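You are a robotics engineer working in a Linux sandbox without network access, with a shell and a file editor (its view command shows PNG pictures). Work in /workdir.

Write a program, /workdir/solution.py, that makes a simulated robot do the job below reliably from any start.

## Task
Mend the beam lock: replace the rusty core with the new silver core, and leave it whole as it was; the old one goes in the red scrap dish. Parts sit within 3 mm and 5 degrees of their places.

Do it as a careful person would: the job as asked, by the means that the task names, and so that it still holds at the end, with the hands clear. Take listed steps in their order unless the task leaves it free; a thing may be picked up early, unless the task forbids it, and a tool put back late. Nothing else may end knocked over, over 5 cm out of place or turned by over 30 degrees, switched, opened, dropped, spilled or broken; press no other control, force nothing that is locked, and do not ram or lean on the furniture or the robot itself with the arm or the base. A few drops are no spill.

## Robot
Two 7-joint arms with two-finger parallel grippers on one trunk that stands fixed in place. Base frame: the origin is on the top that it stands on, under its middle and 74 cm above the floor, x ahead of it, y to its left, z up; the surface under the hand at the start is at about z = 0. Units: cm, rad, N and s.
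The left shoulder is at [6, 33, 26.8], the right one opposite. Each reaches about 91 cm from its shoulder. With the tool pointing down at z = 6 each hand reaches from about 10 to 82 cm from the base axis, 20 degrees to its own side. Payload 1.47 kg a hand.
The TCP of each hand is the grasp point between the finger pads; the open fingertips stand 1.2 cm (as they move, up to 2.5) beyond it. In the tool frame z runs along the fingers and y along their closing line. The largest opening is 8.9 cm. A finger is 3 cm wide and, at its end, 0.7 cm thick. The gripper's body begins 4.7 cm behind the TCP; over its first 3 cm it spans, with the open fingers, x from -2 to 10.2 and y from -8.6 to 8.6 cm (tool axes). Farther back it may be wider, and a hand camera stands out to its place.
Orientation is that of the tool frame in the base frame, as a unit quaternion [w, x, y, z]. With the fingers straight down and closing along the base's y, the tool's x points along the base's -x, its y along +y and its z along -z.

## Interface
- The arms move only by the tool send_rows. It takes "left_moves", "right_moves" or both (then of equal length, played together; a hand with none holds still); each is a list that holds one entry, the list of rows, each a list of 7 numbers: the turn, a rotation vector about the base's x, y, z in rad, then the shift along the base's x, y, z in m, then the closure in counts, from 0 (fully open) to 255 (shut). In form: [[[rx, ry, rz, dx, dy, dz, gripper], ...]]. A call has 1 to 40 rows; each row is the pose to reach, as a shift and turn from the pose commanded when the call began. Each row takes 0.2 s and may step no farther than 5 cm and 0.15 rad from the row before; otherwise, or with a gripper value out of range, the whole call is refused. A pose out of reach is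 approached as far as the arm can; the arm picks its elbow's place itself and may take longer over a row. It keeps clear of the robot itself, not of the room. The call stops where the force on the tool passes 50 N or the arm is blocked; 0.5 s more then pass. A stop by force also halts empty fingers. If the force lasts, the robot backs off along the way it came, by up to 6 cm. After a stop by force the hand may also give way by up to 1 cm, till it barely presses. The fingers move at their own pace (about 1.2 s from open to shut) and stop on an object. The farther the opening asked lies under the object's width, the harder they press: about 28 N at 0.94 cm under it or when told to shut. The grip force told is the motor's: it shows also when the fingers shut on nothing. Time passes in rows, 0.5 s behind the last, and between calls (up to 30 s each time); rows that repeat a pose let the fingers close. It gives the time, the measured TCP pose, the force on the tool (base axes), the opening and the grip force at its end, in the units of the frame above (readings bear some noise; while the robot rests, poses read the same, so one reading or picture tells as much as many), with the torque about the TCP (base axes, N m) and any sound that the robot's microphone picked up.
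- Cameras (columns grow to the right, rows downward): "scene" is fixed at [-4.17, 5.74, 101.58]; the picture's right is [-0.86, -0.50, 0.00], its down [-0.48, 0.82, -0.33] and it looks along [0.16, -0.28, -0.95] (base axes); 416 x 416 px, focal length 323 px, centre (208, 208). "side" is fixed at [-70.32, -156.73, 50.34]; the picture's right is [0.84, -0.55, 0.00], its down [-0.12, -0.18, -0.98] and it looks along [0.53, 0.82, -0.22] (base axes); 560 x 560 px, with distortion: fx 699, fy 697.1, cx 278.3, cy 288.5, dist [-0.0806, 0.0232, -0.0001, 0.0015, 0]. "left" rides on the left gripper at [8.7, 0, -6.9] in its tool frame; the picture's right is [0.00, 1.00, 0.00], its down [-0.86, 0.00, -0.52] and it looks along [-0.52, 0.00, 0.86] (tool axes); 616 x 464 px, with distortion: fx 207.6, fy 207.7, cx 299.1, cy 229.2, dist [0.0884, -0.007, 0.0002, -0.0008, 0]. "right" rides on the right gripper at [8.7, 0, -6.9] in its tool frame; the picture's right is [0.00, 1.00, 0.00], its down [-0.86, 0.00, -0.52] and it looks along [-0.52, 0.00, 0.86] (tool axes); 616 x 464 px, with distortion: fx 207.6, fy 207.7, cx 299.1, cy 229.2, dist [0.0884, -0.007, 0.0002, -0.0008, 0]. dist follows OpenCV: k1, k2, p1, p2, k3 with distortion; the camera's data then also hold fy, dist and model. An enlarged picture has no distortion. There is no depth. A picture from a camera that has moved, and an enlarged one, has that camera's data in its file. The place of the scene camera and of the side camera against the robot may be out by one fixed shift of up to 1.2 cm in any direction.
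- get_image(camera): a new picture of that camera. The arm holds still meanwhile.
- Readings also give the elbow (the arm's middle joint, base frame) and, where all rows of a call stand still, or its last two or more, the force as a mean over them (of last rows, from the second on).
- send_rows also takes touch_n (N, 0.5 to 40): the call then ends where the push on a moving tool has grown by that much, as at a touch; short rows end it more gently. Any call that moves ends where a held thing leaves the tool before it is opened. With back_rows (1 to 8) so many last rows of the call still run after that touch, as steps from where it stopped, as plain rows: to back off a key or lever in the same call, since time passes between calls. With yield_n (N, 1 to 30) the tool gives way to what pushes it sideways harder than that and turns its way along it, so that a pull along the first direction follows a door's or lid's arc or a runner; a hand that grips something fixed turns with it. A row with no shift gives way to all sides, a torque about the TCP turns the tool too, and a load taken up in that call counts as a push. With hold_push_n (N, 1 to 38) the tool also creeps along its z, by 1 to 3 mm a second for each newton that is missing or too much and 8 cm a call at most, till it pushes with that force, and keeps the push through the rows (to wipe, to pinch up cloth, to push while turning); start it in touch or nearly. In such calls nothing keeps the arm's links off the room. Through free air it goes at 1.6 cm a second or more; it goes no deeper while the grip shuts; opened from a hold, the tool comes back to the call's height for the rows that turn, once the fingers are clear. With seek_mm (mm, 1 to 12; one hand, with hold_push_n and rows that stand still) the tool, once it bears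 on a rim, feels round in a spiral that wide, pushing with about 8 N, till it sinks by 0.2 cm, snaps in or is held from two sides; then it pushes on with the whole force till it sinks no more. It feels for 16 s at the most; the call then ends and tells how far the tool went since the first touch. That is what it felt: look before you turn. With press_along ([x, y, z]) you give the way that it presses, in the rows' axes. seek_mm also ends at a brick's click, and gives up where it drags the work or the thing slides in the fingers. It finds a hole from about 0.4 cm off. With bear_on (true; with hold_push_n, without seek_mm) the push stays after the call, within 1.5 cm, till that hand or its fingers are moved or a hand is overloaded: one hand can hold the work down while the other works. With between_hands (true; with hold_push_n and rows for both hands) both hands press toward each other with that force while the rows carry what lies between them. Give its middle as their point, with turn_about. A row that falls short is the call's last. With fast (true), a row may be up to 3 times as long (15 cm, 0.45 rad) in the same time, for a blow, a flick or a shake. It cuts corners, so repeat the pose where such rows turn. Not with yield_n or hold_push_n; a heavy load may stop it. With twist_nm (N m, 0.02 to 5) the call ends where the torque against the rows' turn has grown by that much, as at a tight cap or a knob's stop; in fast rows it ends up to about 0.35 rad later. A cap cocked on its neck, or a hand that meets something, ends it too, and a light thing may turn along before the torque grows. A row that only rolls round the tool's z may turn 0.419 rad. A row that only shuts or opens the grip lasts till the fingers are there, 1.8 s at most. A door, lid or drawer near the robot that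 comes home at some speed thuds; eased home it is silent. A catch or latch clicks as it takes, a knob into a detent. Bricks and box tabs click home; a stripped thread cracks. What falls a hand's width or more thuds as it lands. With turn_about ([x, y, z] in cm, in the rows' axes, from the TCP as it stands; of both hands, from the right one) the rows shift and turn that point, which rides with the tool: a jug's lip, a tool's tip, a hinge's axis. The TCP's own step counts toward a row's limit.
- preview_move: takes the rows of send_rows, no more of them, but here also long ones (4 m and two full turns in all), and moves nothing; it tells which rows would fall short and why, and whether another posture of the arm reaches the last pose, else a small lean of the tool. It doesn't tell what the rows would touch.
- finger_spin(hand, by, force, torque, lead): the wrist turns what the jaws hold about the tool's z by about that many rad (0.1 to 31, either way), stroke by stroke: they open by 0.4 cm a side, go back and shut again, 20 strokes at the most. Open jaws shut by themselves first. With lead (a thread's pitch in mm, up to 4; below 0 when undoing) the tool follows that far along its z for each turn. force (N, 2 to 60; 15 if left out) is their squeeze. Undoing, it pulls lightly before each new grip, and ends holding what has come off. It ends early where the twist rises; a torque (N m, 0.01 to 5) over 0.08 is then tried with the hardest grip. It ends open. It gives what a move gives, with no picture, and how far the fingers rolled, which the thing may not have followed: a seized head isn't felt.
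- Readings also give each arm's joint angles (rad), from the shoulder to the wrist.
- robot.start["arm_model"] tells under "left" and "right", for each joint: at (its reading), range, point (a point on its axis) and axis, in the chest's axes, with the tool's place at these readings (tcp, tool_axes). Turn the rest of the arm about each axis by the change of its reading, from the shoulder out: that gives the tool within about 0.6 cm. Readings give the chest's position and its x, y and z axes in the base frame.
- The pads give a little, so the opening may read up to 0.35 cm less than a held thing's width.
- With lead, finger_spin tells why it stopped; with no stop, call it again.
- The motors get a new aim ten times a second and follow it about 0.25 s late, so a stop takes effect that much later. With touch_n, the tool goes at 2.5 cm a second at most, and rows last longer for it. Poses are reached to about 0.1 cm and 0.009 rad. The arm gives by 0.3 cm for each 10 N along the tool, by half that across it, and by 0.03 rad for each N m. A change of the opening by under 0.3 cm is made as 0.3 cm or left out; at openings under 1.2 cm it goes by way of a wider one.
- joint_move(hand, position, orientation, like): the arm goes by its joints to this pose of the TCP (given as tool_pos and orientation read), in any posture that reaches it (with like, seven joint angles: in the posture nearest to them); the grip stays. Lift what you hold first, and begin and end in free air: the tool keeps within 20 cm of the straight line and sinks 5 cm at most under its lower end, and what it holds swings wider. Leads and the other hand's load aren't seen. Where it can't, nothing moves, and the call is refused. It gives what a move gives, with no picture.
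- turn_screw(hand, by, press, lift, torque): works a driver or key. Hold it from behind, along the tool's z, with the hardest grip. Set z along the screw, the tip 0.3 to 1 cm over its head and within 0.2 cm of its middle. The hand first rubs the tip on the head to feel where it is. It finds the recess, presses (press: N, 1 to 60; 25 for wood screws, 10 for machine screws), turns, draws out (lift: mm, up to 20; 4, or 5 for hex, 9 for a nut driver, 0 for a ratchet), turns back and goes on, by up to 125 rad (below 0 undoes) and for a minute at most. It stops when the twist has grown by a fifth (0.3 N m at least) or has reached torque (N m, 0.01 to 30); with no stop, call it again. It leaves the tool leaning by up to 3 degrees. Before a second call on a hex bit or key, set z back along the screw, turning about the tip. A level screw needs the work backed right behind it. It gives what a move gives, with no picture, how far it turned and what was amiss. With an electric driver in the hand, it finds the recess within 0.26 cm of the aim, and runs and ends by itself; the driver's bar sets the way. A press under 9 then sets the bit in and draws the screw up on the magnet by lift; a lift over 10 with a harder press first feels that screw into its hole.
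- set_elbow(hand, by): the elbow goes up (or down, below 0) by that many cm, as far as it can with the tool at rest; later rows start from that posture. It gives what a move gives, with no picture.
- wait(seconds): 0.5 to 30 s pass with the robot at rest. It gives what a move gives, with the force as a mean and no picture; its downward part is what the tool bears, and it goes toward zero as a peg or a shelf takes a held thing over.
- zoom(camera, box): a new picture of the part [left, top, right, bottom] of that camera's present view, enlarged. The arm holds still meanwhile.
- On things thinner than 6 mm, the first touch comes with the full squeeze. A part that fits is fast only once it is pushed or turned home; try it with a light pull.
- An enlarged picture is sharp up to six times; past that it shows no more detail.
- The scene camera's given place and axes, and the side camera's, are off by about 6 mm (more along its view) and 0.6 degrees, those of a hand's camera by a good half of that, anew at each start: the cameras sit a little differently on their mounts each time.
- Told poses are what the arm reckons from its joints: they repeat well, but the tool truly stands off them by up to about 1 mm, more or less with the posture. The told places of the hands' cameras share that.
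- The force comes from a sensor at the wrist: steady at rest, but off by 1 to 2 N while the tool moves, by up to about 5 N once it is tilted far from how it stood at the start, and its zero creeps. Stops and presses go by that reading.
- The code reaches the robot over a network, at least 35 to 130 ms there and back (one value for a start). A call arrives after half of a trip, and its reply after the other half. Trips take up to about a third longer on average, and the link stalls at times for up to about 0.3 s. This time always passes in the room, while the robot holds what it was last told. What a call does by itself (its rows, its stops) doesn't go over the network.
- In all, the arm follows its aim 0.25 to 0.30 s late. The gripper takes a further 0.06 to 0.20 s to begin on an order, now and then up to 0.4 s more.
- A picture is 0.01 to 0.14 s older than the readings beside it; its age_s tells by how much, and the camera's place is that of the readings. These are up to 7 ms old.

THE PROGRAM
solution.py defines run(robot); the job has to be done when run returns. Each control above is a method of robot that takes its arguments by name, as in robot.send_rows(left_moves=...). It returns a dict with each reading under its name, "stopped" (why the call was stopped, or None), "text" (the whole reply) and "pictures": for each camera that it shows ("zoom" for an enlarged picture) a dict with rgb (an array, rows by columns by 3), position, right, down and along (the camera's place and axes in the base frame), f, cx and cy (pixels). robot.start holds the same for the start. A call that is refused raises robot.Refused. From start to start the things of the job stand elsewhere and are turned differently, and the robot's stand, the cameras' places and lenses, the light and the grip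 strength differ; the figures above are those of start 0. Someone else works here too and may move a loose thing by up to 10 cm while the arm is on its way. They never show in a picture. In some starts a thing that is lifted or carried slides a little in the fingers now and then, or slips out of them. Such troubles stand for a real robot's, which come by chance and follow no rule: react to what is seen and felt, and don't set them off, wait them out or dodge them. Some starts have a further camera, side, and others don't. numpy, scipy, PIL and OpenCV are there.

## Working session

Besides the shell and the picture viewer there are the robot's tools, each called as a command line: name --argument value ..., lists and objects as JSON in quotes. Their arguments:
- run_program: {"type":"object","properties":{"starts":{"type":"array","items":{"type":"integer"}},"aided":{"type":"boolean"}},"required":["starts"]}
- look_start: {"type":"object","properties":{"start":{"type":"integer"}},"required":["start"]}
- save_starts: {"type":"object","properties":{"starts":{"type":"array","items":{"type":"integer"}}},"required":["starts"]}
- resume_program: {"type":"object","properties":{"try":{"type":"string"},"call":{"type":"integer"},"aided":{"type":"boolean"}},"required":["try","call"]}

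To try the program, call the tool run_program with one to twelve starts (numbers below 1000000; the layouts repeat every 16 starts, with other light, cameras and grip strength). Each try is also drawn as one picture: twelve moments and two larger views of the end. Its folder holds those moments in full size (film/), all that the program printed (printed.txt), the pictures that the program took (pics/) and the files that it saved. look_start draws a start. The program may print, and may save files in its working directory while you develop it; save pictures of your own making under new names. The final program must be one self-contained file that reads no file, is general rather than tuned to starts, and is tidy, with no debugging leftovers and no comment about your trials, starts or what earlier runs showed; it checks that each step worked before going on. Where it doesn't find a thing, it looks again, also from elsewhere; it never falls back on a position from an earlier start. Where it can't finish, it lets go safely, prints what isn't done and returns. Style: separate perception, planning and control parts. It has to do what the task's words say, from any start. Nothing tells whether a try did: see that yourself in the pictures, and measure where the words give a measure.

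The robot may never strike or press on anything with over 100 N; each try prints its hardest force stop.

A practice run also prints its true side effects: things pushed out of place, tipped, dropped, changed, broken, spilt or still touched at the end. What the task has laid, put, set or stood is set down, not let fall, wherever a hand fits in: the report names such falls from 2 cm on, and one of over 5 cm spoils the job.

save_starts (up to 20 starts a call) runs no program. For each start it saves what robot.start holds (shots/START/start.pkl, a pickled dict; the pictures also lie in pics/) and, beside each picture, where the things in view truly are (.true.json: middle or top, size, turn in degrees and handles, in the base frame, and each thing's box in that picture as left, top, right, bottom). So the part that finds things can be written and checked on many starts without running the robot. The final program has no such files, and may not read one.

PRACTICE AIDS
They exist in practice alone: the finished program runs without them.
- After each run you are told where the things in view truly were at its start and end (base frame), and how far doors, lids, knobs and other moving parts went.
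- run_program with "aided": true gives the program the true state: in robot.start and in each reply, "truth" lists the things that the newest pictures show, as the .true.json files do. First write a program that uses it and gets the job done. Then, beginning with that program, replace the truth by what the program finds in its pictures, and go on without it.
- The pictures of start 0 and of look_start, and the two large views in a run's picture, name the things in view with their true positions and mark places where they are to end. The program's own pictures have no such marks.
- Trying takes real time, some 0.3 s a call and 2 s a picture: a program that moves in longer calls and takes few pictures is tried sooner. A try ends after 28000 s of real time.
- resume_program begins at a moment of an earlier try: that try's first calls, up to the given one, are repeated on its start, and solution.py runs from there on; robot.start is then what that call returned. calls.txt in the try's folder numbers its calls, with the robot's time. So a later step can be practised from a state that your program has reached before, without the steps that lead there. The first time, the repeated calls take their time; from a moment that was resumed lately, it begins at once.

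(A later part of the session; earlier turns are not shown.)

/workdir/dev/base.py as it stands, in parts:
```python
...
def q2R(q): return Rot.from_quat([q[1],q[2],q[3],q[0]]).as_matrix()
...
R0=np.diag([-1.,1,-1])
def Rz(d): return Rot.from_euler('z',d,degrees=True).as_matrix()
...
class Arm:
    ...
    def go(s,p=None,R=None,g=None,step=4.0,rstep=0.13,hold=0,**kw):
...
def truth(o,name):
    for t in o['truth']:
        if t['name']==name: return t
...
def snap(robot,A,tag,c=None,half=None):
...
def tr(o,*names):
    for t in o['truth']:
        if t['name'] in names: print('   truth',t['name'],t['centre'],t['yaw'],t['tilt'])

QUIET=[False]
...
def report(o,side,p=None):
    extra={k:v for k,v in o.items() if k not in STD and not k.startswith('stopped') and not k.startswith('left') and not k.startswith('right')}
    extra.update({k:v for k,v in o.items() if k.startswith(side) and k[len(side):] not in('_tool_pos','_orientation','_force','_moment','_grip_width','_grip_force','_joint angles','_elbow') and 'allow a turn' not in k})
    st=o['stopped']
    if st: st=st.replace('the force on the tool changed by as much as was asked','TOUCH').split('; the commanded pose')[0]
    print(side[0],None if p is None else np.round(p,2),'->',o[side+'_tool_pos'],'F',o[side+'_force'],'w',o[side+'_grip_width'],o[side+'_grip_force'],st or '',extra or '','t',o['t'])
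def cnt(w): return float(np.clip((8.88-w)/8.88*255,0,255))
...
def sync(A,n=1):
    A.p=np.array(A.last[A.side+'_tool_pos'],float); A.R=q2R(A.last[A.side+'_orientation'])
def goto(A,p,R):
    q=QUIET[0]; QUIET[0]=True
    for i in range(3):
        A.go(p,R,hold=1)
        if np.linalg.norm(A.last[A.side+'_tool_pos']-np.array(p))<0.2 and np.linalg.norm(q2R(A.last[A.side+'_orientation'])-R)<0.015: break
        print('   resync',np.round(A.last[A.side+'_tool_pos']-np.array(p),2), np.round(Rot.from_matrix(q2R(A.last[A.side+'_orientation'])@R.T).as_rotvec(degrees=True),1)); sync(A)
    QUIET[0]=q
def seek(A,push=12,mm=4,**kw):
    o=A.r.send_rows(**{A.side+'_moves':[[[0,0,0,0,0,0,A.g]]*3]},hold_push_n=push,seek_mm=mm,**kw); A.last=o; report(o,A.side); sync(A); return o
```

```bash
cd /workdir; cat runs/010_start0/printed.txt | sed 's/; the commanded pose.*one//; s/stopped in row [0-9]* (left hand)://' | cut -c1-300 | head -70
```

```text
l [ 23.3  -23.69  20.  ] -> [23.34, -23.67, 19.97] F [-0.1, 0.4, -0.2] w 4.99 0.0   t 161.6
l [ 23.3  -23.69  10.27] -> [23.3, -23.65, 10.29] F [0.1, 1.6, 0.5] w 3.4 28.0  {'left_mean force': [0.08, 0.94, 0.48]} t 165.0
l [ 23.3  -23.69  12.27] -> [23.35, -23.69, 12.25] F [-0.2, 0.2, -0.6] w 3.4 27.9  {'heard': 'pop'} t 166.9
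--- plate [0, 0] 0
l [ 23.3  -23.65  10.59] -> [23.31, -23.61, 10.56] F [0.1, 0.3, -0.7] w 3.4 28.1   t 170.1
l None -> [23.24, -23.62, 10.41] F [0.3, 0.7, 1.8] w 3.4 28.2  it sank and bears again, or is held from two sides {'the left tool went since the first touch': [-0.06, 0.04, 0.02], 'left_mean force': [-0.17, 1.42, 7.61]} t 178.4
   rel [-0.03 -0.06  0.12]
   truth retaining plate [23.3, -23.6, 8.3] -94.0 1
l [ 23.24 -23.62  12.41] -> [23.21, -23.64, 12.4] F [-0.1, 0.7, -0.5] w 3.4 27.8   t 180.5
--- plate [0.25, 0] 0
l [ 23.28 -23.9   10.59] -> [23.33, -23.85, 11.06] F [-0.2, 0.6, 0.7] w 3.4 27.9  TOUCH  t 183.6
l None -> [23.33, -23.56, 10.4] F [-0.1, 0.8, 1.6] w 3.4 27.8  it sank and bears again, or is held from two sides {'the left tool went since the first touch': [0.01, 0.34, -0.64], 'left_mean force': [-0.28, 1.0, 7.61]} t 192.0
   rel [-0.09  0.02  0.11]
   truth retaining plate [23.3, -23.6, 8.2] -94.0 1
l [ 23.33 -23.56  12.4 ] -> [23.35, -23.68, 12.38] F [0.3, 0.5, -0.7] w 3.4 28.3   t 194.0
--- plate [0, 0.3] 0
l [ 23.6  -23.67  10.59] -> [23.61, -23.63, 11.04] F [0.3, 0.2, -0.1] w 3.4 28.1  TOUCH  t 197.2
l None -> [23.31, -23.6, 10.41] F [0.4, 0.7, 1.4] w 3.4 27.7  it sank and bears again, or is held from two sides {'the left tool went since the first touch': [-0.31, 0.07, -0.63], 'left_mean force': [-0.55, 2.62, 7.5]} t 201.8
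   rel [-0.05  0.01  0.12]
   truth retaining plate [23.3, -23.7, 8.2] -94.0 1
l [ 23.31 -23.6   12.41] -> [23.36, -23.57, 12.32] F [0.3, 0.2, -0.7] w 3.4 28.0   t 203.9
--- plate [0, 0] 1.5
l [ 23.3  -23.65  10.59] -> [23.26, -23.72, 11.02] F [0.3, 0.9, 0.0] w 3.4 28.1  TOUCH  t 207.1
l None -> [23.28, -23.57, 10.38] F [-0.2, 0.9, 1.6] w 3.4 28.0  it sank and bears again, or is held from two sides {'the left tool went since the first touch': [0.02, 0.14, -0.62], 'left_mean force': [-0.08, 3.63, 8.16]} t 209.9
   rel [-0.08 -0.02  0.09]
   truth retaining plate [23.3, -23.6, 8.2] -93.0 1
l [ 23.28 -23.57  12.38] -> [23.31, -23.66, 12.41] F [0.1, 0.1, -0.8] w 3.4 27.5   t 212.0
--- plate [0, 0] 3
l [ 23.3  -23.65  10.59] -> [23.31, -23.61, 10.74] F [0.1, 0.9, 0.1] w 3.4 27.3  TOUCH  t 215.4
l None -> [23.2, -23.62, 10.39] F [0.7, 1.2, 0.9] w 3.4 27.7  it sank and bears again, or is held from two sides {'the left tool went since the first touch': [-0.13, -0.01, -0.33], 'left_mean force': [-0.05, -0.24, 8.48]} t 225.3
   rel [-0.02 -0.1   0.1 ]
   truth retaining plate [23.2, -23.6, 8.2] -94.0 1
l [ 23.2  -23.62  12.39] -> [23.2, -23.59, 12.34] F [0.2, 0.3, -0.7] w 3.4 27.8   t 227.4
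--- plate [0, 0] 0
l [ 23.3  -23.65  10.59] -> [23.32, -23.66, 10.95] F [-0.1, 0.8, 0.0] w 3.4 27.9  TOUCH  t 230.6
l None -> [23.15, -23.43, 10.36] F [0.4, 1.3, 8.1] w 3.4 27.9  {'the left tool went since the first touch': [-0.16, 0.21, -0.03], 'left_mean force': [0.35, 0.46, 7.4]} t 248.4
   rel [-0.21 -0.16  0.07]
   truth retaining plate [23.2, -23.5, 8.2] -94.0 0
l [ 23.15 -23.43  12.36] -> [23.04, -23.18, 11.73] F [0.4, 0.1, -0.7] w 3.4 28.1   t 250.5
l [ 23.3  -23.69  20.  ] -> [23.27, -23.7, 19.96] F [0.2, 0.6, -1.4] w 3.4 28.1   t 251.7
l [31.   8.   3.5] -> [31.06, 7.99, 3.54] F [0.6, 0.2, -0.4] w 3.4 28.3   t 255.8
l [31.   8.   0.5] -> [31.06, 7.96, 2.59] F [0.2, 0.8, 0.6] w 3.4 27.9  TOUCH  t 257.8
l [31.06  7.96  2.59] -> [31.06, 7.96, 2.59] F [0.4, 0.2, -0.2] w 4.99 0.0  {'left_mean force': [0.44, 0.32, -0.24]} t 259.5
l [31.  8. 20.] -> [31.02, 8.03, 20.04] F [0.6, 0.5, -0.1] w 4.99 0.1   t 261.1
l [ 23.3  -23.69  20.  ] -> [23.31, -23.64, 20.03] F [0.2, 0.2, 0.1] w 2.81 0.1   t 264.3
l [ 23.3  -23.69  10.34] -> [23.19, -23.62, 10.3] F [-1.7, 0.5, 0.0] w 1.48 28.0  {'left_mean force': [-0.78, 0.38, 0.11]} t 267.4
l [ 23.3  -23.69  13.34] -> [23.31, -23.65, 13.36] F [-0.1, 0.3, -0.2] w 1.51 27.9  {'heard': 'pop'} t 270.0
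--- core [0, 0] 0
l [ 23.19 -23.62  11.8 ] -> [23.17, -23.55, 12.0] F [0.3, 0.3, -0.1] w 1.48 27.7  TOUCH  t 273.2
   truth rusty core [23.2, -23.4, 8.6] -94.0 2
l None -> [23.17, -23.62, 10.27] F [0.4, 0.7, 0.6] w 1.51 28.2  it sank and bears again, or is held from two sides {'the left tool went since the first touch': [-0.06, 0.08, -0.16], 'heard': 'snap', 'left_mean force': [0.03, 1.78, 6.95]} t 281.8
   rel [ 0.   -0.02 -0.03]
   truth rusty core [23.2, -23.4, 6.9] -94.0 0
l [ 23.17 -23.62  13.27] -> [23.18, -23.62, 13.3] F [0.2, 0.7, -0.4] w 1.51 27.8  {'heard': 'pop'} t 284.4
--- core [0, 0.2] 0
l [ 23.39 -23.63  11.8 ] -> [23.33, -23.59, 11.69] F [-0.7, -0.4, 0.3] w 1.51 27.8   t 287.6
   truth rusty core [23.3, -23.4, 8.3] -94.0 2
l None -> [23.18, -23.65, 10.23] F [-0.8, 0.5, 0.6] w 1.48 27.9  it sank and bears again, or is held from two sides {'the left tool went since the first touch': [-0.1, 0.01, -0.15], 'heard': 'snap', 'left_mean force': [-0.31, 0.34, 7.54]} t 306.6
   rel [ 0.03 -0.01 -0.07]
   truth rusty core [23.2, -23.4, 6.9] -94.0 0
l [ 23.18 -23.65  13.23] -> [23.16, -23.68, 13.23] F [0.5, 1.0, -0.3] w 1.48 27.8  {'heard': 'pop'} t 309.3
--- core [0.25, 0] 0
l [ 23.17 -23.87  11.8 ] -> [23.24, -23.84, 12.28] F [0.0, 1.2, 0.4] w 1.48 28.4  TOUCH  t 312.1
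   truth rusty core [23.2, -23.6, 9.0] -92.0 1
l None -> [23.2, -23.7, 10.21] F [0.3, 1.3, 1.4] w 1.48 28.2  it sank and bears again, or is held from two sides {'the left tool went since the first touch': [0.0, 0.19, -2.1], 'heard': 'snap', 'left_mean force': [-0.52, 3.86, 6.38]} t 315.2
   rel [ 0.08  0.01 -0.09]
   truth rusty core [23.2, -23.4, 6.9] -91.0 0
l [ 23.2  -23.7   13.21] -> [23.22, -23.71, 13.24] F [0.1, 0.8, -0.4] w 1.48 27.5  {'heard': 'pop'} t 317.9
--- core [-0.3, 0.2] 0
l [ 23.41 -23.33  11.8 ] -> [23.39, -23.36, 12.42] F [0.2, 0.2, 0.8] w 1.48 28.1  TOUCH  t 320.8
```

```bash
cd /workdir; cat > dev/e10.py <<'E'
def run(robot):
    L=Arm(robot,'left'); L.last=robot.wait(seconds=0.5); sync(L)
    lock=np.array([23.3,-23.69,0]); Rl=Rz(-93.5)
    RK=Rz(180)@Rl@R0; RP=Rz(90)@RK
    def press(p0,f=30):
        o=L.go(L.p-Z*2.5,step=0.12,touch_n=f); print('   rel',np.round(Rl.T@(o['left_tool_pos']-p0),2),o['left_moment'])
    for gy in(0,-1.5):
      L.go(lock+Z*20,RP,g=cnt(5)); goto(L,lock+Rl@[0,gy,10.27],RP)
      L.go(g=255,hold=3); p0=np.array(L.last['left_tool_pos']); L.go(L.p+Z*2,step=0.3)
      for off,yaw,f in(([0,0],0,15),([0.1,0],0,25),([0,0.1],1,30),([0,0],0,35)):
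        print('--- plate',gy,off,yaw,f)
        goto(L,p0+Rl@[off[0],off[1],0]+Z*1.5,Rz(yaw)@RP)
        o=L.go(L.p-Z*1.6,step=0.15,touch_n=5)
        if o['left_tool_pos'][2]>p0[2]+0.55: seek(L,10,3)
        press(p0,f)
        o=snap(robot,L,'in',lock+Z*8.5,100); tr(o,'retaining plate')
        if f<35: L.go(L.p+Z*2,step=0.3); sync(L)
      L.go(g=cnt(5),hold=3); L.go(L.p+Z*5)
    L.go(lock+Rl@[0,0,10.27]); L.go(g=255,hold=3);  L.go(L.p+Z*2,step=0.3)
    b=np.array([31,8,0])
    L.go(lock+Z*20); goto(L,b+Z*20,RP); L.go(b+Z*3.5); L.go(L.p-Z*3,step=0.2,touch_n=4)
    L.go(g=cnt(5),hold=3); L.go(b+Z*20); L.go(lock+Z*20,RK,g=cnt(2.8)); goto(L,lock+Z*10.34,RK)
    L.go(g=255,hold=3); p0=np.array(L.last['left_tool_pos']); L.go(L.p+Z*3,step=0.3)
    for off,yaw in(([0,0],0),([0,0],3),([0,0],-3),([0,0],5),([0,0],-5),([0,0],8)):
        print('--- core',off,yaw)
        goto(L,p0+Rl@[off[0],off[1],0]+Z*2.7,Rz(yaw)@RK)
        o=L.go(L.p-Z*2.8,step=0.15,touch_n=6)
        press(p0,25)
        o=snap(robot,L,'in',lock+Z*8.5,50); tr(o,'rusty core')
        if yaw==8:
            o=L.r.send_rows(left_moves=[[[0,0,0,0,0,0,255]]*6],hold_push_n=15); L.last=o; report(o,'left'); print(o['text'])
            o=L.r.send_rows(left_moves=[[[0,0,0,0,0,0,255]]*6],yield_n=1); L.last=o; report(o,'left'); print(o['text']); sync(L)
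        L.go(L.p+Z*3,step=0.3); sync(L)
E
cat dev/base.py dev/e10.py > solution.py
```

```text
(no output)
```

resume_program --try "009_start0" --call 99 --aided true

```text
start 0: the program ran to its end; ended at 371 s after 115 calls; force stops 0; side effects: old core is still touched; picture: runs/011_start0/film.png
truly, at the start (base frame, cm): carrier beam middle [23.3, -23.7, 4.2], turned -94.0 degrees; new silver core middle [19.4, 15.7, 0.9], turned 140.0 degrees; retaining plate middle [23.3, -23.7, 8.1], turned -94.0 degrees; ring pin middle [26.1, -23.9, 8.5], turned -94.0 degrees; blue key middle [23.3, -23.7, 8.8], turned -94.0 degrees; rusty core middle [23.3, -23.7, 6.9], turned -94.0 degrees; scrap dish top [15.0, -55.0, 0.4], turned -97.0 degrees; beam lock leaflet middle [45.4, -29.0, 13.3], turned -102.0 degrees; core stand middle [19.2, 6.6, 1.2], turned -100.0 degrees; red scrap dish middle [15.0, -55.0, 1.5], turned -97.0 degrees
truly, at the end (base frame, cm): carrier beam middle [23.1, -23.4, 4.2], turned -93.0 degrees; new silver core middle [19.4, 15.7, 0.9], turned 140.0 degrees; retaining plate middle [30.7, 8.1, 0.4], turned -94.0 degrees; ring pin middle [21.5, 2.6, 3.2], turned -100.0 degrees; blue key middle [16.7, 3.5, 3.5], turned -100.0 degrees; rusty core middle [23.0, -23.3, 9.2], turned -88.0 degrees; scrap dish top [15.0, -55.0, 0.4], turned -97.0 degrees; beam lock leaflet middle [45.4, -29.0, 13.3], turned -102.0 degrees; core stand middle [19.2, 6.6, 1.2], turned -100.0 degrees; red scrap dish middle [15.0, -55.0, 1.5], turned -97.0 degrees; green t-shirt middle [31.3, -84.7, 4.1], its own corners (two of the hem, then the upper outer ends) [[44.4, -84.8, 0.3], [29.7, -87.1, 0.2], [40.9, -74.2, 0.1],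 [39.8, -91.4, 0.1]], the middle of its top edge [18.2, -82.1, 0.8], 13% lying open; brown carton back bottom flap middle [26.1, -23.5, -31.8], turned to 0.0 degrees (shut 90.0, open 0.0)
truly, parts that move: brown carton back bottom flap turns from 90 (shut) to 0 (open) degrees: 0 at the start, 0 to 0 on the way, 0 at the end; brown carton right bottom flap turns from 90 (shut) to 0 (open) degrees: -0 at the start, -0 to -0 on the way, -0 at the end; brown carton left bottom flap turns from 90 (shut) to 0 (open) degrees: 0 at the start, 0 to 0 on the way, 0 at the end; brown carton front bottom flap turns from 90 (shut) to 0 (open) degrees: 0 at the start, 0 to 0 on the way, 0 at the end
  truth rusty core [23.1, -23.3, 7.2] -99.0 1
l [ 23.07 -23.78  13.47] -> [23.08, -23.65, 13.45] F [0.3, 1.2, -0.9] w 1.48 27.5   t 356.4
--- core [0, 0] 8
l [ 23.07 -23.66  10.23] -> [23.14, -23.71, 10.48] F [1.1, 0.1, 2.7] w 1.48 27.3   t 362.0
l [ 23.07 -23.66   7.73] -> [23.14, -23.74, 10.47] F [0.7, 0.0, -0.1] w 1.48 28.3 stopped in row 11 (left hand): TOUCH  t 364.8
   rel [0.08 0.07 0.14] [-0.2, 0.05, -0.01]
   truth rusty core [23.1, -23.3, 7.2] -87.0 2
l None -> [23.13, -23.78, 10.45] F [-0.8, 7.0, 14.8] w 1.48 28.0  {'left_mean force': [-0.56, 6.05, 13.23]} t 366.7
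t: 366.7
left_tool_pos: [23.13, -23.78, 10.45]
left_orientation: [-0.001, 0.733, -0.681, 0.001]
left_force: [-0.8, 7.0, 14.8]
left_mean force: [-0.56, 6.05, 13.23]
left_moment: [0.03, 0.04, -0.08]
left_grip_width: 1.48
left_grip_force: 28.0
left_joint angles: [0.904, 0.588, 0.457, 1.66, -0.305, 0.965, -0.028]
left_elbow: [16.71, 15.73, 48.59]
right_tool_pos: [24.96, -69.97, 35.96]
right_orientation: [0.0, 0.0, 1.0, 0.0]
right_force: [-0.1, -0.1, -0.3]
right_mean force: [-0.27, -0.17, 0.0]
right_moment: [0.0, -0.02, 0.02]
right_grip_width: 8.88
right_grip_force: 0.0
right_joint angles: [-1.309, -0.213, 0.187, 1.883, 0.038, 1.466, 2.011]
right_elbow: [6.6, -31.7, 56.51]
left joints allow a turn about the tool's z of: [3.316, -3.665]
chest position: [0.01, 0.01, 26.8]
chest axes: [[1.0, 0.0, 0.0001], [0.0, 1.0, -0.0001], [-0.0001, 0.0001, 1.0]]
l None -> [23.13, -23.78, 10.45] F [-0.7, 7.0, 14.8] w 1.48 28.3  {'left_mean force': [-0.73, 6.99, 14.81]} t 368.5
t: 368.5
left_tool_pos: [23.13, -23.78, 10.45]
left_orientation: [-0.001, 0.733, -0.681, 0.001]
left_force: [-0.7, 7.0, 14.8]
left_mean force: [-0.73, 6.99, 14.81]
left_moment: [0.03, 0.07, -0.09]
left_grip_width: 1.48
left_grip_force: 28.3
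left_joint angles: [0.904, 0.588, 0.456, 1.66, -0.305, 0.965, -0.028]
left_elbow: [16.71, 15.73, 48.59]
right_tool_pos: [24.96, -69.97, 35.96]
right_orientation: [0.0, 0.0, 1.0, 0.0]
right_force: [-0.4, -0.1, -0.1]
right_mean force: [-0.29, -0.15, -0.02]
right_moment: [0.0, -0.06, 0.01]
right_grip_width: 8.88
right_grip_force: 0.1
right_joint angles: [-1.309, -0.213, 0.187, 1.883, 0.038, 1.466, 2.011]
right_elbow: [6.6, -31.7, 56.51]
left joints allow a turn about the tool's z of: [3.316, -3.665]
chest position: [0.01, 0.01, 26.8]
chest axes: [[1.0, 0.0, 0.0001], [0.0, 1.0, -0.0001], [-0.0001, 0.0001, 1.0]]
l [ 23.13 -23.78  13.45] -> [22.99, -23.69, 12.53] F [0.5, 1.0, -0.2] w 1.48 27.9   t 371.1
```

```bash
cd /workdir; cat runs/011_start0/printed.txt | sed 's/; the commanded pose.*one//; s/stopped in row [0-9]* (left hand)://' | cut -c1-200 | head -75
```

```text
l [ 23.3  -23.69  20.  ] -> [23.34, -23.67, 19.97] F [-0.1, 0.4, -0.2] w 4.99 0.0   t 161.6
l [ 23.3  -23.69  10.27] -> [23.3, -23.65, 10.29] F [0.1, 1.6, 0.5] w 3.4 28.0  {'left_mean force': [0.08, 0.94, 0.48]} t 165.0
l [ 23.3  -23.69  12.27] -> [23.35, -23.69, 12.25] F [-0.2, 0.2, -0.6] w 3.4 27.9  {'heard': 'pop'} t 166.9
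--- plate 0 [0, 0] 0 15
l [ 23.3  -23.65  10.19] -> [23.3, -23.62, 10.65] F [0.1, 0.4, -0.6] w 3.4 28.1  TOUCH  t 170.6
l [ 23.3  -23.62   8.15] -> [23.29, -23.66, 10.39] F [0.1, 1.2, 1.1] w 3.4 28.4  TOUCH  t 173.3
   rel [ 0.01 -0.01  0.1 ] [-0.07, 0.06, 0.01]
   truth retaining plate [23.3, -23.7, 8.2] -94.0 0
l [ 23.29 -23.66  12.39] -> [23.32, -23.68, 12.42] F [-0.1, 0.2, -0.9] w 3.4 27.8   t 175.4
--- plate 0 [0.1, 0] 0 25
l [ 23.29 -23.75  10.19] -> [23.31, -23.68, 10.91] F [-0.5, 0.4, -0.5] w 3.4 27.8  TOUCH  t 178.6
l None -> [23.22, -23.6, 10.41] F [0.2, 0.5, 1.2] w 3.4 28.0  it sank and bears again, or is held from two sides {'the left tool went since the first touch': [-0.1, 0.07, -0.3], 'left_mean force': [-0
l [ 23.22 -23.6    7.91] -> [23.24, -23.63, 10.4] F [0.2, 1.5, 1.4] w 3.4 27.5  TOUCH  t 191.6
   rel [-0.02 -0.06  0.11] [-0.04, 0.06, 0.0]
   truth retaining plate [23.3, -23.7, 8.2] -94.0 1
l [ 23.24 -23.63  12.4 ] -> [23.2, -23.63, 12.39] F [0.3, 0.1, -0.6] w 3.4 28.4   t 193.7
--- plate 0 [0, 0.1] 1 30
l [ 23.4  -23.66  10.19] -> [23.42, -23.68, 11.03] F [-0.3, 1.1, 0.5] w 3.4 27.8  TOUCH  t 197.0
l None -> [23.32, -23.57, 10.41] F [0.0, 0.5, 1.0] w 3.4 27.5  it sank and bears again, or is held from two sides {'the left tool went since the first touch': [-0.11, 0.11, -0.63], 'left_mean force': 
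l [ 23.32 -23.57   7.91] -> [23.27, -23.57, 10.21] F [0.3, 0.1, -2.9] w 3.4 27.9  TOUCH {'heard': 'snap'} t 203.3
   rel [-0.08 -0.03 -0.08] [-0.06, -0.01, 0.01]
   truth retaining plate [23.3, -23.6, 8.1] -94.0 0
l [ 23.27 -23.57  12.21] -> [23.35, -23.57, 12.34] F [0.4, 0.5, -0.8] w 3.4 28.3  {'heard': 'pop'} t 205.4
--- plate 0 [0, 0] 0 35
l [ 23.3  -23.65  10.19] -> [23.22, -23.73, 10.97] F [0.1, 0.9, 0.2] w 3.4 28.1  TOUCH  t 208.8
l None -> [23.23, -23.32, 10.32] F [-0.1, 0.2, 1.4] w 3.4 28.0  it sank and bears again, or is held from two sides {'the left tool went since the first touch': [-0.02, 0.47, -0.65], 'left_mean force':
l [ 23.23 -23.32   7.82] -> [23.23, -23.31, 9.98] F [-0.2, 1.0, 0.7] w 3.4 28.1  TOUCH  t 221.1
   rel [-0.34 -0.09 -0.31] [-0.09, 0.01, 0.0]
   truth retaining plate [23.2, -23.3, 8.1] -94.0 0
l [ 23.23 -23.31   9.98] -> [23.21, -23.33, 9.98] F [-0.1, 0.3, -0.1] w 4.99 0.0  {'heard': 'snap', 'left_mean force': [-0.06, 0.3, 0.03]} t 223.0
l [ 23.23 -23.31  14.98] -> [23.26, -23.3, 14.97] F [-0.2, 0.4, -0.6] w 4.99 0.0   t 223.9
l [ 23.3  -23.69  20.  ] -> [23.24, -23.71, 19.96] F [0.2, 0.4, -0.4] w 4.99 0.1   t 224.9
l [ 21.8  -23.6   10.27] -> [21.82, -23.22, 10.17] F [-0.7, 9.5, 2.6] w 3.4 27.4  {'left_mean force': [-0.44, 6.34, 1.79]} t 228.7
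l [ 21.8  -23.6   12.27] -> [21.77, -23.63, 12.3] F [0.0, 0.2, -0.4] w 3.4 28.4  {'heard': 'pop'} t 230.6
--- plate -1.5 [0, 0] 0 15
l [ 21.82 -23.22  10.07] -> [21.74, -23.25, 10.53] F [-0.5, 0.4, -0.8] w 3.4 27.7  TOUCH  t 234.2
l [ 21.74 -23.25   8.03] -> [21.76, -23.26, 10.29] F [-1.0, 1.4, 1.5] w 3.4 28.4  TOUCH  t 236.9
   rel [ 0.04 -0.06  0.12] [-0.01, 0.07, 0.01]
   truth retaining plate [23.1, -23.4, 8.2] -94.0 0
l [ 21.76 -23.26  12.29] -> [21.82, -23.21, 12.24] F [0.4, 0.4, -1.0] w 3.4 27.7   t 239.0
--- plate -1.5 [0.1, 0] 0 25
l [ 21.81 -23.32  10.07] -> [21.74, -23.33, 10.87] F [0.2, 0.8, 0.1] w 3.4 27.9  TOUCH  t 242.3
l None -> [21.75, -23.28, 10.28] F [0.1, 0.7, 1.4] w 3.4 28.2  it sank and bears again, or is held from two sides {'the left tool went since the first touch': [-0.01, 0.08, -0.59], 'left_mean force': 
l [ 21.75 -23.28   7.78] -> [21.72, -23.32, 10.27] F [-0.1, 1.1, 1.6] w 3.4 27.9  TOUCH  t 248.1
   rel [ 0.11 -0.09  0.1 ] [-0.01, 0.06, 0.02]
   truth retaining plate [23.1, -23.4, 8.2] -93.0 1
l [ 21.72 -23.32  12.27] -> [21.76, -23.28, 12.25] F [0.1, 0.0, -0.6] w 3.4 27.5   t 250.1
--- plate -1.5 [0, 0.1] 1 30
l [ 21.92 -23.23  10.07] -> [21.92, -23.28, 10.94] F [0.0, 0.8, 0.4] w 3.4 27.8  TOUCH  t 253.4
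l None -> [21.72, -23.26, 10.27] F [0.4, 0.9, 1.0] w 3.4 27.7  it sank and bears again, or is held from two sides {'the left tool went since the first touch': [-0.2, 0.11, -0.65], 'left_mean force': [
l [ 21.72 -23.26   7.77] -> [21.72, -23.3, 10.25] F [0.0, 2.0, 2.0] w 3.4 27.9  TOUCH  t 261.3
   rel [ 0.09 -0.09  0.08] [-0.06, 0.07, -0.02]
   truth retaining plate [23.1, -23.4, 8.2] -93.0 1
l [ 21.72 -23.3   12.25] -> [21.74, -23.29, 12.17] F [0.3, 0.4, -0.4] w 3.4 27.8   t 263.4
--- plate -1.5 [0, 0] 0 35
l [ 21.82 -23.22  10.07] -> [21.76, -23.24, 10.24] F [-0.8, -0.1, 0.5] w 3.4 27.9  TOUCH  t 267.4
l [ 21.76 -23.24   7.74] -> [21.8, -23.29, 9.98] F [-0.6, 0.4, 1.0] w 3.4 27.7  TOUCH  t 271.7
   rel [ 0.07 -0.02 -0.19] [-0.09, 0.04, 0.01]
   truth retaining plate [23.1, -23.4, 8.3] -93.0 2
l [ 21.8  -23.29   9.98] -> [21.81, -23.23, 9.95] F [0.2, 0.3, -0.2] w 4.99 0.1  {'left_mean force': [0.12, 0.3, 0.0]} t 273.6
l [ 21.8  -23.29  14.98] -> [21.77, -23.19, 14.88] F [0.0, 0.7, -0.3] w 4.99 0.1   t 274.7
l [ 23.3  -23.69  10.27] -> [23.3, -23.62, 10.35] F [0.0, 0.2, 0.2] w 4.99 0.2   t 275.6
l [ 23.3  -23.69  10.27] -> [23.35, -23.43, 10.17] F [-0.2, 3.8, 0.8] w 3.4 28.1  {'left_mean force': [-0.12, 2.81, 0.49]} t 277.6
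l [ 23.3  -23.69  12.27] -> [23.24, -23.61, 12.22] F [0.4, 0.6, -0.2] w 3.4 27.5   t 279.6
l [ 23.3  -23.69  20.  ] -> [23.23, -23.62, 19.97] F [0.0, 0.1, -0.9] w 3.4 27.6   t 280.5
l [31.   8.   3.5] -> [30.95, 8.08, 3.51] F [0.2, 1.0, -0.3] w 3.4 27.7   t 284.7
l [31.   8.   0.5] -> [30.96, 8.07, 2.47] F [0.1, 0.6, 0.5] w 3.4 27.4  TOUCH  t 286.6
l [30.96  8.07  2.47] -> [30.96, 8.07, 2.47] F [0.1, 0.5, 0.1] w 4.99 0.0  {'left_mean force': [0.11, 0.54, 0.04]} t 288.4
l [31.  8. 20.] -> [30.99, 7.98, 20.03] F [0.1, 0.4, -0.1] w 4.99 0.1   t 290.4
l [ 23.3  -23.69  20.  ] -> [23.37, -23.71, 20.06] F [0.6, 0.7, -0.2] w 2.81 0.1   t 293.5
l [ 23.3  -23.69  10.34] -> [23.07, -23.66, 10.33] F [-3.2, 4.0, 1.9] w 1.48 27.9  {'left_mean force': [-2.26, 2.77, 1.34]} t 296.9
l [ 23.3  -23.69  13.34] -> [23.36, -23.68, 13.4] F [0.4, 0.9, 0.1] w 1.51 27.8  {'heard': 'pop'} t 299.4
--- core [0, 0] 0
l [ 23.07 -23.66  10.23] -> [23.07, -23.69, 10.51] F [-0.1, 2.6, 3.7] w 1.51 27.0   t 304.8
l [ 23.07 -23.66   7.73] -> [23.05, -23.72, 10.2] F [0.6, 0.8, 0.8] w 1.48 27.5  TOUCH  t 308.4
```

```bash
cd /workdir; cat runs/011_start0/printed.txt | sed 's/; the commanded pose.*one//; s/stopped in row [0-9]* (left hand)://' | cut -c1-200 | sed -n 76,103p
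cat >> dev/base.py <<'E'
def press(A,fmax=30,dz=0.12,gain=0.02,tag=''):
    q=QUIET[0]; QUIET[0]=True; s=A.side
    f0=np.array(A.last[s+'_force'])*0+A.__dict__.get('f0',0); out=[]; f=np.zeros(3)
    for i in range(30):
        o=A.go(A.p+[gain*f[0],gain*f[1],-dz],hold=0); f=np.array(o[s+'_force'])-f0
        out.append((o[s+'_tool_pos'][2],np.round(f).astype(int).tolist(),o.get('heard','')))
        if o.get('heard') or f[2]>fmax: break
    QUIET[0]=q; print('  press',tag,' '.join('%.2f%s%s'%x for x in out).replace(', ',','))
    A.go(A.last[s+'_tool_pos'])
    return o
E
cat > dev/e11.py <<'E'
def run(robot):
    L=Arm(robot,'left'); L.last=robot.wait(seconds=0.5); sync(L)
    lock=np.array([23.3,-23.69,0]); Rl=Rz(-93.5)
    RK=Rz(180)@Rl@R0; RP=Rz(90)@RK
    QUIET[0]=True
    for gy,top in((0,0),(0,1),(0.6,0),(0,1),(0,0),(0,1)):
        L.go(lock+Z*14,RP,g=cnt(5)); goto(L,lock+Rl@[0,gy,10.27],RP); L.f0=np.array(L.last['left_force'])
        L.go(g=255,hold=3); p0=np.array(L.last['left_tool_pos']); print('grasp',p0); o=L.go(L.p+Z*2,step=0.3); print(o.get('heard'))
        goto(L,p0+Z*1.5,RP)
        o=L.go(L.p-Z*1.6,step=0.15,touch_n=7); print(o['left_tool_pos'])
        if o['left_tool_pos'][2]>p0[2]+0.55: seek(L,10,2)
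        if top:
            L.go(g=cnt(5),hold=3); L.go(lock+Z*13); L.go(lock+Z*13,RK,g=cnt(2.2),hold=3); L.go(lock+Z*11.4); L.go(lock+Z*10,step=0.15,touch_n=3)
            press(L,40,tag='top'); o=snap(robot,L,'in',lock+Z*8.5,100); tr(o,'retaining plate'); L.go(L.p+Z*3)
        else:
            press(L,30,tag='grip'); o=snap(robot,L,'in',lock+Z*8.5,100); tr(o,'retaining plate')
            o=L.go(g=cnt(5),hold=3); print(o.get('heard')); L.go(L.p+Z*3)
E
cat dev/base.py dev/e11.py > solution.py
```

```text
   rel [ 0.06 -0.02 -0.13] [-0.1, 0.05, -0.01]
   truth rusty core [23.1, -23.3, 6.9] -90.0 0
l [ 23.05 -23.72  13.2 ] -> [23.11, -23.63, 13.22] F [0.3, 0.7, -0.1] w 1.48 27.6   t 311.1
--- core [0, 0] 3
l [ 23.07 -23.66  10.23] -> [23.07, -23.72, 10.47] F [0.4, 1.0, 4.7] w 1.48 28.0   t 316.4
l [ 23.07 -23.66   7.73] -> [23.06, -23.78, 10.43] F [0.2, 0.8, 0.8] w 1.48 28.0  TOUCH  t 319.6
   rel [ 0.12 -0.    0.1 ] [-0.1, 0.01, 0.0]
   truth rusty core [23.0, -23.4, 7.1] -89.0 0
l [ 23.06 -23.78  13.43] -> [23.05, -23.68, 13.43] F [0.1, 0.5, -0.1] w 1.48 27.8   t 322.3
--- core [0, 0] -3
l [ 23.07 -23.66  10.23] -> [23.06, -23.72, 10.31] F [-0.3, 0.7, 2.7] w 1.48 28.1   t 327.6
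l [ 23.07 -23.66   7.73] -> [23.04, -23.76, 10.31] F [0.2, 0.9, 2.7] w 1.48 27.8  TOUCH  t 330.9
   rel [ 0.1  -0.02 -0.02] [-0.13, 0.04, -0.01]
   truth rusty core [23.1, -23.4, 7.0] -94.0 1
l [ 23.04 -23.76  13.31] -> [23.08, -23.64, 13.21] F [0.2, 0.7, -0.4] w 1.48 28.0   t 333.6
--- core [0, 0] 5
l [ 23.07 -23.66  10.23] -> [23.12, -23.72, 10.47] F [0.6, 1.0, 4.8] w 1.48 27.7   t 339.1
l [ 23.07 -23.66   7.73] -> [23.09, -23.77, 10.4] F [0.8, 0.2, 0.5] w 1.48 28.2  TOUCH  t 342.4
   rel [0.11 0.03 0.07] [-0.07, 0.04, -0.01]
   truth rusty core [23.1, -23.3, 7.1] -90.0 0
l [ 23.09 -23.77  13.4 ] -> [23.07, -23.67, 13.46] F [0.5, 0.9, -0.4] w 1.48 27.7   t 345.1
--- core [0, 0] -5
l [ 23.07 -23.66  10.23] -> [23.07, -23.73, 10.52] F [-0.9, 0.0, 4.3] w 1.48 28.1   t 350.6
l [ 23.07 -23.66   7.73] -> [23.07, -23.78, 10.47] F [-0.5, -1.2, 0.5] w 1.48 28.3  TOUCH  t 353.8
   rel [0.12 0.01 0.14] [-0.18, 0.08, 0.0]
   truth rusty core [23.1, -23.3, 7.2] -99.0 1
l [ 23.07 -23.78  13.47] -> [23.08, -23.65, 13.45] F [0.3, 1.2, -0.9] w 1.48 27.5   t 356.4
--- core [0, 0] 8
```

resume_program --try "009_start0" --call 99 --aided true

```text
start 0: the program ran to its end; ended at 330 s after 161 calls; force stops 0; side effects: none; picture: runs/012_start0/film.png
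truly, at the start (base frame, cm): carrier beam middle [23.3, -23.7, 4.2], turned -94.0 degrees; new silver core middle [19.4, 15.7, 0.9], turned 140.0 degrees; retaining plate middle [23.3, -23.7, 8.1], turned -94.0 degrees; ring pin middle [26.1, -23.9, 8.5], turned -94.0 degrees; blue key middle [23.3, -23.7, 8.8], turned -94.0 degrees; rusty core middle [23.3, -23.7, 6.9], turned -94.0 degrees; scrap dish top [15.0, -55.0, 0.4], turned -97.0 degrees; beam lock leaflet middle [45.4, -29.0, 13.3], turned -102.0 degrees; core stand middle [19.2, 6.6, 1.2], turned -100.0 degrees; red scrap dish middle [15.0, -55.0, 1.5], turned -97.0 degrees
truly, at the end (base frame, cm): carrier beam middle [23.2, -23.5, 4.2], turned -94.0 degrees; new silver core middle [19.4, 15.7, 0.9], turned 140.0 degrees; retaining plate middle [23.2, -23.5, 8.1], turned -94.0 degrees; ring pin middle [21.5, 2.6, 3.2], turned -100.0 degrees; blue key middle [16.7, 3.5, 3.5], turned -100.0 degrees; rusty core middle [23.2, -23.5, 6.9], turned -94.0 degrees; scrap dish top [15.0, -55.0, 0.4], turned -97.0 degrees; beam lock leaflet middle [45.4, -29.0, 13.3], turned -102.0 degrees; core stand middle [19.2, 6.6, 1.2], turned -100.0 degrees; red scrap dish middle [15.0, -55.0, 1.5], turned -97.0 degrees; green t-shirt middle [31.3, -84.7, 4.1], its own corners (two of the hem, then the upper outer ends) [[44.4, -84.8, 0.3], [29.7, -87.1, 0.2], [40.9, -74.2, 0.1], [39.8, -91.4, 0.1]], the middle of its top edge [18.2, -82.1, 0.8], 13% lying open
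truly, parts that move: brown carton back bottom flap turns from 90 (shut) to 0 (open) degrees: 0 at the start, 0 to 0 on the way, 0 at the end; brown carton right bottom flap turns from 90 (shut) to 0 (open) degrees: -0 at the start, -0 to -0 on the way, -0 at the end
grasp [ 23.32 -23.65  10.3 ]
pop
[23.36, -23.68, 10.41]
  press grip 10.40[-1,3,6] 10.40[0,1,6] 10.40[0,2,8] 10.40[-1,3,11] 10.40[-1,2,12] 10.39[0,1,12] 10.39[0,2,14] 10.39[-1,3,16] 10.38[0,3,18] 10.38[0,4,20] 10.37[-1,2,21] 10.37[-1,3,22] 10.24[0,1,22]snap
   truth retaining plate [23.3, -23.7, 8.1] -94.0 0
None
grasp [ 23.31 -23.63  10.27]
pop
[23.33, -23.65, 10.39]
  press top 11.11[0,0,2] 11.10[0,2,4] 11.10[0,0,6] 11.10[0,2,8] 11.09[-1,2,10] 11.09[-1,3,12] 11.09[0,2,13] 11.09[0,3,14] 11.08[0,2,16] 11.08[-1,3,18] 11.07[0,2,19] 11.07[0,3,21] 10.99[0,0,20]snap
   truth retaining plate [23.3, -23.6, 8.1] -94.0 0
grasp [ 23.93 -23.67  10.29]
pop
[23.95, -23.69, 10.41]
  press grip 10.40[-1,3,5] 10.40[0,2,6] 10.40[-1,2,8] 10.40[0,3,10] 10.40[-1,3,12] 10.40[-1,2,13] 10.39[-1,3,14] 10.39[0,2,15] 10.39[0,2,17] 10.38[-1,4,20] 10.38[-1,2,20] 10.37[0,1,21] 10.25[0,0,21]snap
   truth retaining plate [23.3, -23.6, 8.1] -94.0 0
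None
grasp [ 23.3  -23.61  10.29]
pop
[23.27, -23.58, 10.98]
l None -> [23.28, -23.49, 10.42] F [0.3, 0.8, 1.5] w 3.4 27.8 stopped in row 3 (left hand): it sank and bears again, or is held from two sides {'the left tool went since the first touch': [0.01, 0.09, -0.58], 'left_mean force': [-0.27, 2.3, 6.05]} t 251.8
  press top 11.12[0,0,2] 11.11[0,1,5] 11.11[0,1,7] 11.11[0,2,9] 11.10[-1,2,10] 11.10[-1,1,11] 11.10[-1,2,13] 11.10[-1,3,15] 11.09[-1,3,18] 11.09[-1,4,19] 11.09[0,3,20] 11.08[-1,2,21] 11.07[0,1,22] 11.01[-1,2,23]snap
   truth retaining plate [23.2, -23.5, 8.1] -94.0 0
grasp [ 23.29 -23.51  10.28]
pop
[23.31, -23.54, 10.4]
  press grip 10.39[0,1,5] 10.39[0,2,6] 10.39[-1,2,8] 10.38[-1,2,10] 10.38[-1,3,12] 10.38[-1,2,13] 10.38[-1,3,14] 10.37[0,2,15] 10.37[-1,4,19] 10.36[0,3,20] 10.36[-1,3,21] 10.35[0,1,21] 10.35[-1,2,23] 10.24[-1,3,24]snap
   truth retaining plate [23.2, -23.5, 8.1] -94.0 0
None
grasp [ 23.35 -23.54  10.23]
pop
[23.36, -23.55, 10.35]
  press top 11.13[0,0,2] 11.12[0,2,4] 11.12[0,0,5] 11.12[0,2,8] 11.11[-1,2,10] 11.11[0,2,11] 11.11[0,2,13] 11.11[-1,3,14] 11.10[0,3,17] 11.10[0,4,19] 11.09[-1,2,19] 11.09[-1,3,21] 11.08[-1,2,22] 11.01[-1,1,22]snap
   truth retaining plate [23.2, -23.5, 8.1] -94.0 0
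```

```bash
cd /workdir; cat runs/012_start0/printed.txt | sed 's/; the commanded pose.*one//; s/stopped in row [0-9]* (left hand)://' | cut -c1-500 | head -75
```

```text
grasp [ 23.32 -23.65  10.3 ]
pop
[23.36, -23.68, 10.41]
  press grip 10.40[-1,3,6] 10.40[0,1,6] 10.40[0,2,8] 10.40[-1,3,11] 10.40[-1,2,12] 10.39[0,1,12] 10.39[0,2,14] 10.39[-1,3,16] 10.38[0,3,18] 10.38[0,4,20] 10.37[-1,2,21] 10.37[-1,3,22] 10.24[0,1,22]snap
   truth retaining plate [23.3, -23.7, 8.1] -94.0 0
None
grasp [ 23.31 -23.63  10.27]
pop
[23.33, -23.65, 10.39]
  press top 11.11[0,0,2] 11.10[0,2,4] 11.10[0,0,6] 11.10[0,2,8] 11.09[-1,2,10] 11.09[-1,3,12] 11.09[0,2,13] 11.09[0,3,14] 11.08[0,2,16] 11.08[-1,3,18] 11.07[0,2,19] 11.07[0,3,21] 10.99[0,0,20]snap
   truth retaining plate [23.3, -23.6, 8.1] -94.0 0
grasp [ 23.93 -23.67  10.29]
pop
[23.95, -23.69, 10.41]
  press grip 10.40[-1,3,5] 10.40[0,2,6] 10.40[-1,2,8] 10.40[0,3,10] 10.40[-1,3,12] 10.40[-1,2,13] 10.39[-1,3,14] 10.39[0,2,15] 10.39[0,2,17] 10.38[-1,4,20] 10.38[-1,2,20] 10.37[0,1,21] 10.25[0,0,21]snap
   truth retaining plate [23.3, -23.6, 8.1] -94.0 0
None
grasp [ 23.3  -23.61  10.29]
pop
[23.27, -23.58, 10.98]
l None -> [23.28, -23.49, 10.42] F [0.3, 0.8, 1.5] w 3.4 27.8  it sank and bears again, or is held from two sides {'the left tool went since the first touch': [0.01, 0.09, -0.58], 'left_mean force': [-0.27, 2.3, 6.05]} t 251.8
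  press top 11.12[0,0,2] 11.11[0,1,5] 11.11[0,1,7] 11.11[0,2,9] 11.10[-1,2,10] 11.10[-1,1,11] 11.10[-1,2,13] 11.10[-1,3,15] 11.09[-1,3,18] 11.09[-1,4,19] 11.09[0,3,20] 11.08[-1,2,21] 11.07[0,1,22] 11.01[-1,2,23]snap
   truth retaining plate [23.2, -23.5, 8.1] -94.0 0
grasp [ 23.29 -23.51  10.28]
pop
[23.31, -23.54, 10.4]
  press grip 10.39[0,1,5] 10.39[0,2,6] 10.39[-1,2,8] 10.38[-1,2,10] 10.38[-1,3,12] 10.38[-1,2,13] 10.38[-1,3,14] 10.37[0,2,15] 10.37[-1,4,19] 10.36[0,3,20] 10.36[-1,3,21] 10.35[0,1,21] 10.35[-1,2,23] 10.24[-1,3,24]snap
   truth retaining plate [23.2, -23.5, 8.1] -94.0 0
None
grasp [ 23.35 -23.54  10.23]
pop
[23.36, -23.55, 10.35]
  press top 11.13[0,0,2] 11.12[0,2,4] 11.12[0,0,5] 11.12[0,2,8] 11.11[-1,2,10] 11.11[0,2,11] 11.11[0,2,13] 11.11[-1,3,14] 11.10[0,3,17] 11.10[0,4,19] 11.09[-1,2,19] 11.09[-1,3,21] 11.08[-1,2,22] 11.01[-1,1,22]snap
   truth retaining plate [23.2, -23.5, 8.1] -94.0 0
```

```bash
cd /workdir; python - <<'E'
import json,glob,numpy as np,sys
sys.path.insert(0,'dev')
from base import Rz
for i in range(16):
    T={}
    for f in glob.glob(f'shots/{i}/pics/*.true.json'):
        for t in json.load(open(f))['things']: T[t['name']]=t
    b=T['carrier beam']; R=Rz(b['yaw']); c=np.array(b['centre'])
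    out=[f"{i:2d} beam {c[:2]} {b['yaw']:.0f}"]
    for n in('beam lock leaflet','core stand','new silver core','red scrap dish'):
        if n in T:
            t=T[n]; l=R.T@(np.array(t['centre'])-c); out.append(f"{n.split()[-1]} ({t['centre'][0]:.0f},{t['centre'][1]:.0f}) rel({l[0]:.0f},{l[1]:.0f}) {t['yaw']-b['yaw']:.0f}")
    print(' | '.join(out),[n for n in T if n not in('carrier beam','beam lock leaflet','core stand','new silver core','red scrap dish','scrap dish','retaining plate','ring pin','blue key','rusty core')])
E
cat > dev/e12.py <<'E'
def run(robot):
    L=Arm(robot,'left'); Rr=Arm(robot,'right'); QUIET[0]=True
    Rr.go([25,-70,36]); L.go([25,-5,35])
    def T(name,cam='left'):
        t=truth(robot.get_image(camera=cam),name); return t
    def inhand(name,tag):
        o=snap(robot,L,name+' '+tag); t=truth(o,name); l=L.last
        if t is None: print('  ',name,tag,'unseen',l['left_grip_width']); return
        print('  ',name,tag,np.round(q2R(l['left_orientation']).T@(np.array(t['centre'])-l['left_tool_pos']),1),t['tilt'],l['left_grip_width'],l['t'])
    go0=L.go
    def go(*a,**k):
        o=go0(*a,**k)
        if (o['stopped'] and 'touch_n' not in k) or o.get('heard') not in(None,'pop','snap'): print('  !!',o['t'],o['stopped'],o.get('heard'),o['left_tool_pos'],o['left_grip_width'])
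        return o
    L.go=go
    lock=np.array([23.3,-23.69,0]); Rl=Rz(-93.5); st=np.array([19.17,6.63,0]); Rs=Rz(-100.1)
    RK=Rz(180)@Rl@R0; RS=Rz(180)@Rs@R0; RP=Rz(90)@RK
    L.go([25,-5,25],RK)
    for name,a,Ra,b,Rb,zg,w in(('blue key',lock,RK,st+Rs@[3.4,-2,0],RS,11.7,2),('ring pin',lock+Rl@[0,2.8,0],RK,st+Rs@[3.4,3,0],RS,11.4,2),('retaining plate',lock,RP,np.array([31,8,0]),RP,10.27,5),('rusty core',lock,RK,st+Rs@[-3.2,-2,0],RS,10.34,2.8)):
        L.go(a+Z*18,Ra,g=cnt(w),hold=1); t=T(name); print(name,t['centre'],t['yaw']); goto(L,a+Z*zg,Ra)
        L.go(g=255,hold=3); inhand(name,'grip'); print('   force',L.last['left_grip_force'])
        L.go(L.p+Z*3,step=0.3); inhand(name,'out')
        L.go(a+Z*18); L.go(b+Z*18,Rb); inhand(name,'carried'); goto(L,b+Z*9,Rb)
        L.go(L.p-Z*7,step=0.3,touch_n=4); inhand(name,'down')
        L.go(g=cnt(w),hold=3); L.go(b+Z*18)
    t=T('new silver core'); print(t and t['centre'])
E
cat dev/base.py dev/e12.py > solution.py
```

```text
 0 beam [ 23.3 -23.7] -94 | leaflet (45,-29) rel(4,22) -8 | stand (19,7) rel(-30,-6) -6 | core (19,16) rel(-39,-7) 234 | dish (15,-55) rel(32,-6) -3 []
 1 beam [20.5 17.7] -96 | leaflet (42,22) rel(-6,21) 13 | stand (20,46) rel(-29,-4) 8 | core (26,54) rel(-37,1) 83 []
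 2 beam [ 21.2 -21.8] -89 | leaflet (44,-24) rel(3,23) -5 | stand (19,7) rel(-29,-2) 8 | core (20,16) rel(-38,-1) 111 | dish (18,-55) rel(33,-3) -7 []
 3 beam [ 23.5 -13.8] -81 | leaflet (44,-12) rel(1,20) -7 | stand (20,18) rel(-32,2) -33 | core (26,28) rel(-41,10) -2 | dish (17,-47) rel(32,-11) -31 ['green t-shirt']
 4 beam [13.6 -2.7] -84 | leaflet (44,-2) rel(2,30) 9 | stand (21,29) rel(-30,11) -11 | core (24,27) rel(-28,14) 69 []
 5 beam [20.7 15.1] -97 | leaflet (45,21) rel(-8,23) 6 | stand (18,49) rel(-34,-7) 2 | core (24,50) rel(-35,-1) 108 | dish (22,-17) rel(32,5) 38 []
 6 beam [14.5 -4.4] -96 | leaflet (43,-7) rel(-0,28) 3 | stand (21,28) rel(-33,3) -3 | core (28,28) rel(-34,10) 55 | dish (18,-35) rel(30,7) -4 []
 7 beam [ 23.  -14.8] -90 | leaflet (46,-18) rel(3,23) -4 | stand (17,15) rel(-29,-6) 4 | core (19,20) rel(-35,-4) 72 | dish (17,-46) rel(31,-6) 10 []
 8 beam [ 24.5 -13.6] -88 | leaflet (46,-9) rel(-4,21) 0 | stand (20,16) rel(-30,-3) 11 | core (26,22) rel(-35,3) 217 | dish (20,-44) rel(30,-6) -10 []
 9 beam [16.5 -4.7] -90 | leaflet (41,1) rel(-6,25) -1 | stand (20,26) rel(-31,4) 20 | core (18,36) rel(-41,2) -4 | dish (21,-34) rel(29,4) -6 []
10 beam [22.2 16.9] -95 | leaflet (44,11) rel(4,22) -1 | stand (19,49) rel(-31,-6) 12 | core (19,56) rel(-39,-7) 195 []
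11 beam [ 20.9 -23.7] -85 | leaflet (46,-27) rel(5,25) 7 | stand (21,9) rel(-32,3) -12 | core (24,8) rel(-31,6) -1 | dish (13,-56) rel(32,-11) -34 ['green t-shirt']
12 beam [ 21.7 -24.9] -80 | leaflet (45,-30) rel(9,22) -18 | stand (17,6) rel(-31,1) -25 | core (26,9) rel(-32,10) -4 | dish (15,-55) rel(29,-12) 14 ['green t-shirt']
13 beam [20.1 17.5] -96 | leaflet (43,11) rel(4,24) -6 | stand (18,49) rel(-31,-6) -4 | core (22,56) rel(-39,-2) 207 | dish (20,-14) rel(31,3) 33 []
14 beam [15.6 -3.8] -88 | leaflet (40,0) rel(-3,24) 7 | core (21,35) rel(-39,7) -10 | dish (21,-35) rel(31,4) -9 []
15 beam [18.4  6. ] -77 | leaflet (44,11) rel(1,26) -26 | stand (19,37) rel(-30,7) -5 | core (19,43) rel(-36,9) 45 | dish (20,-28) rel(33,-6) 6 []
```

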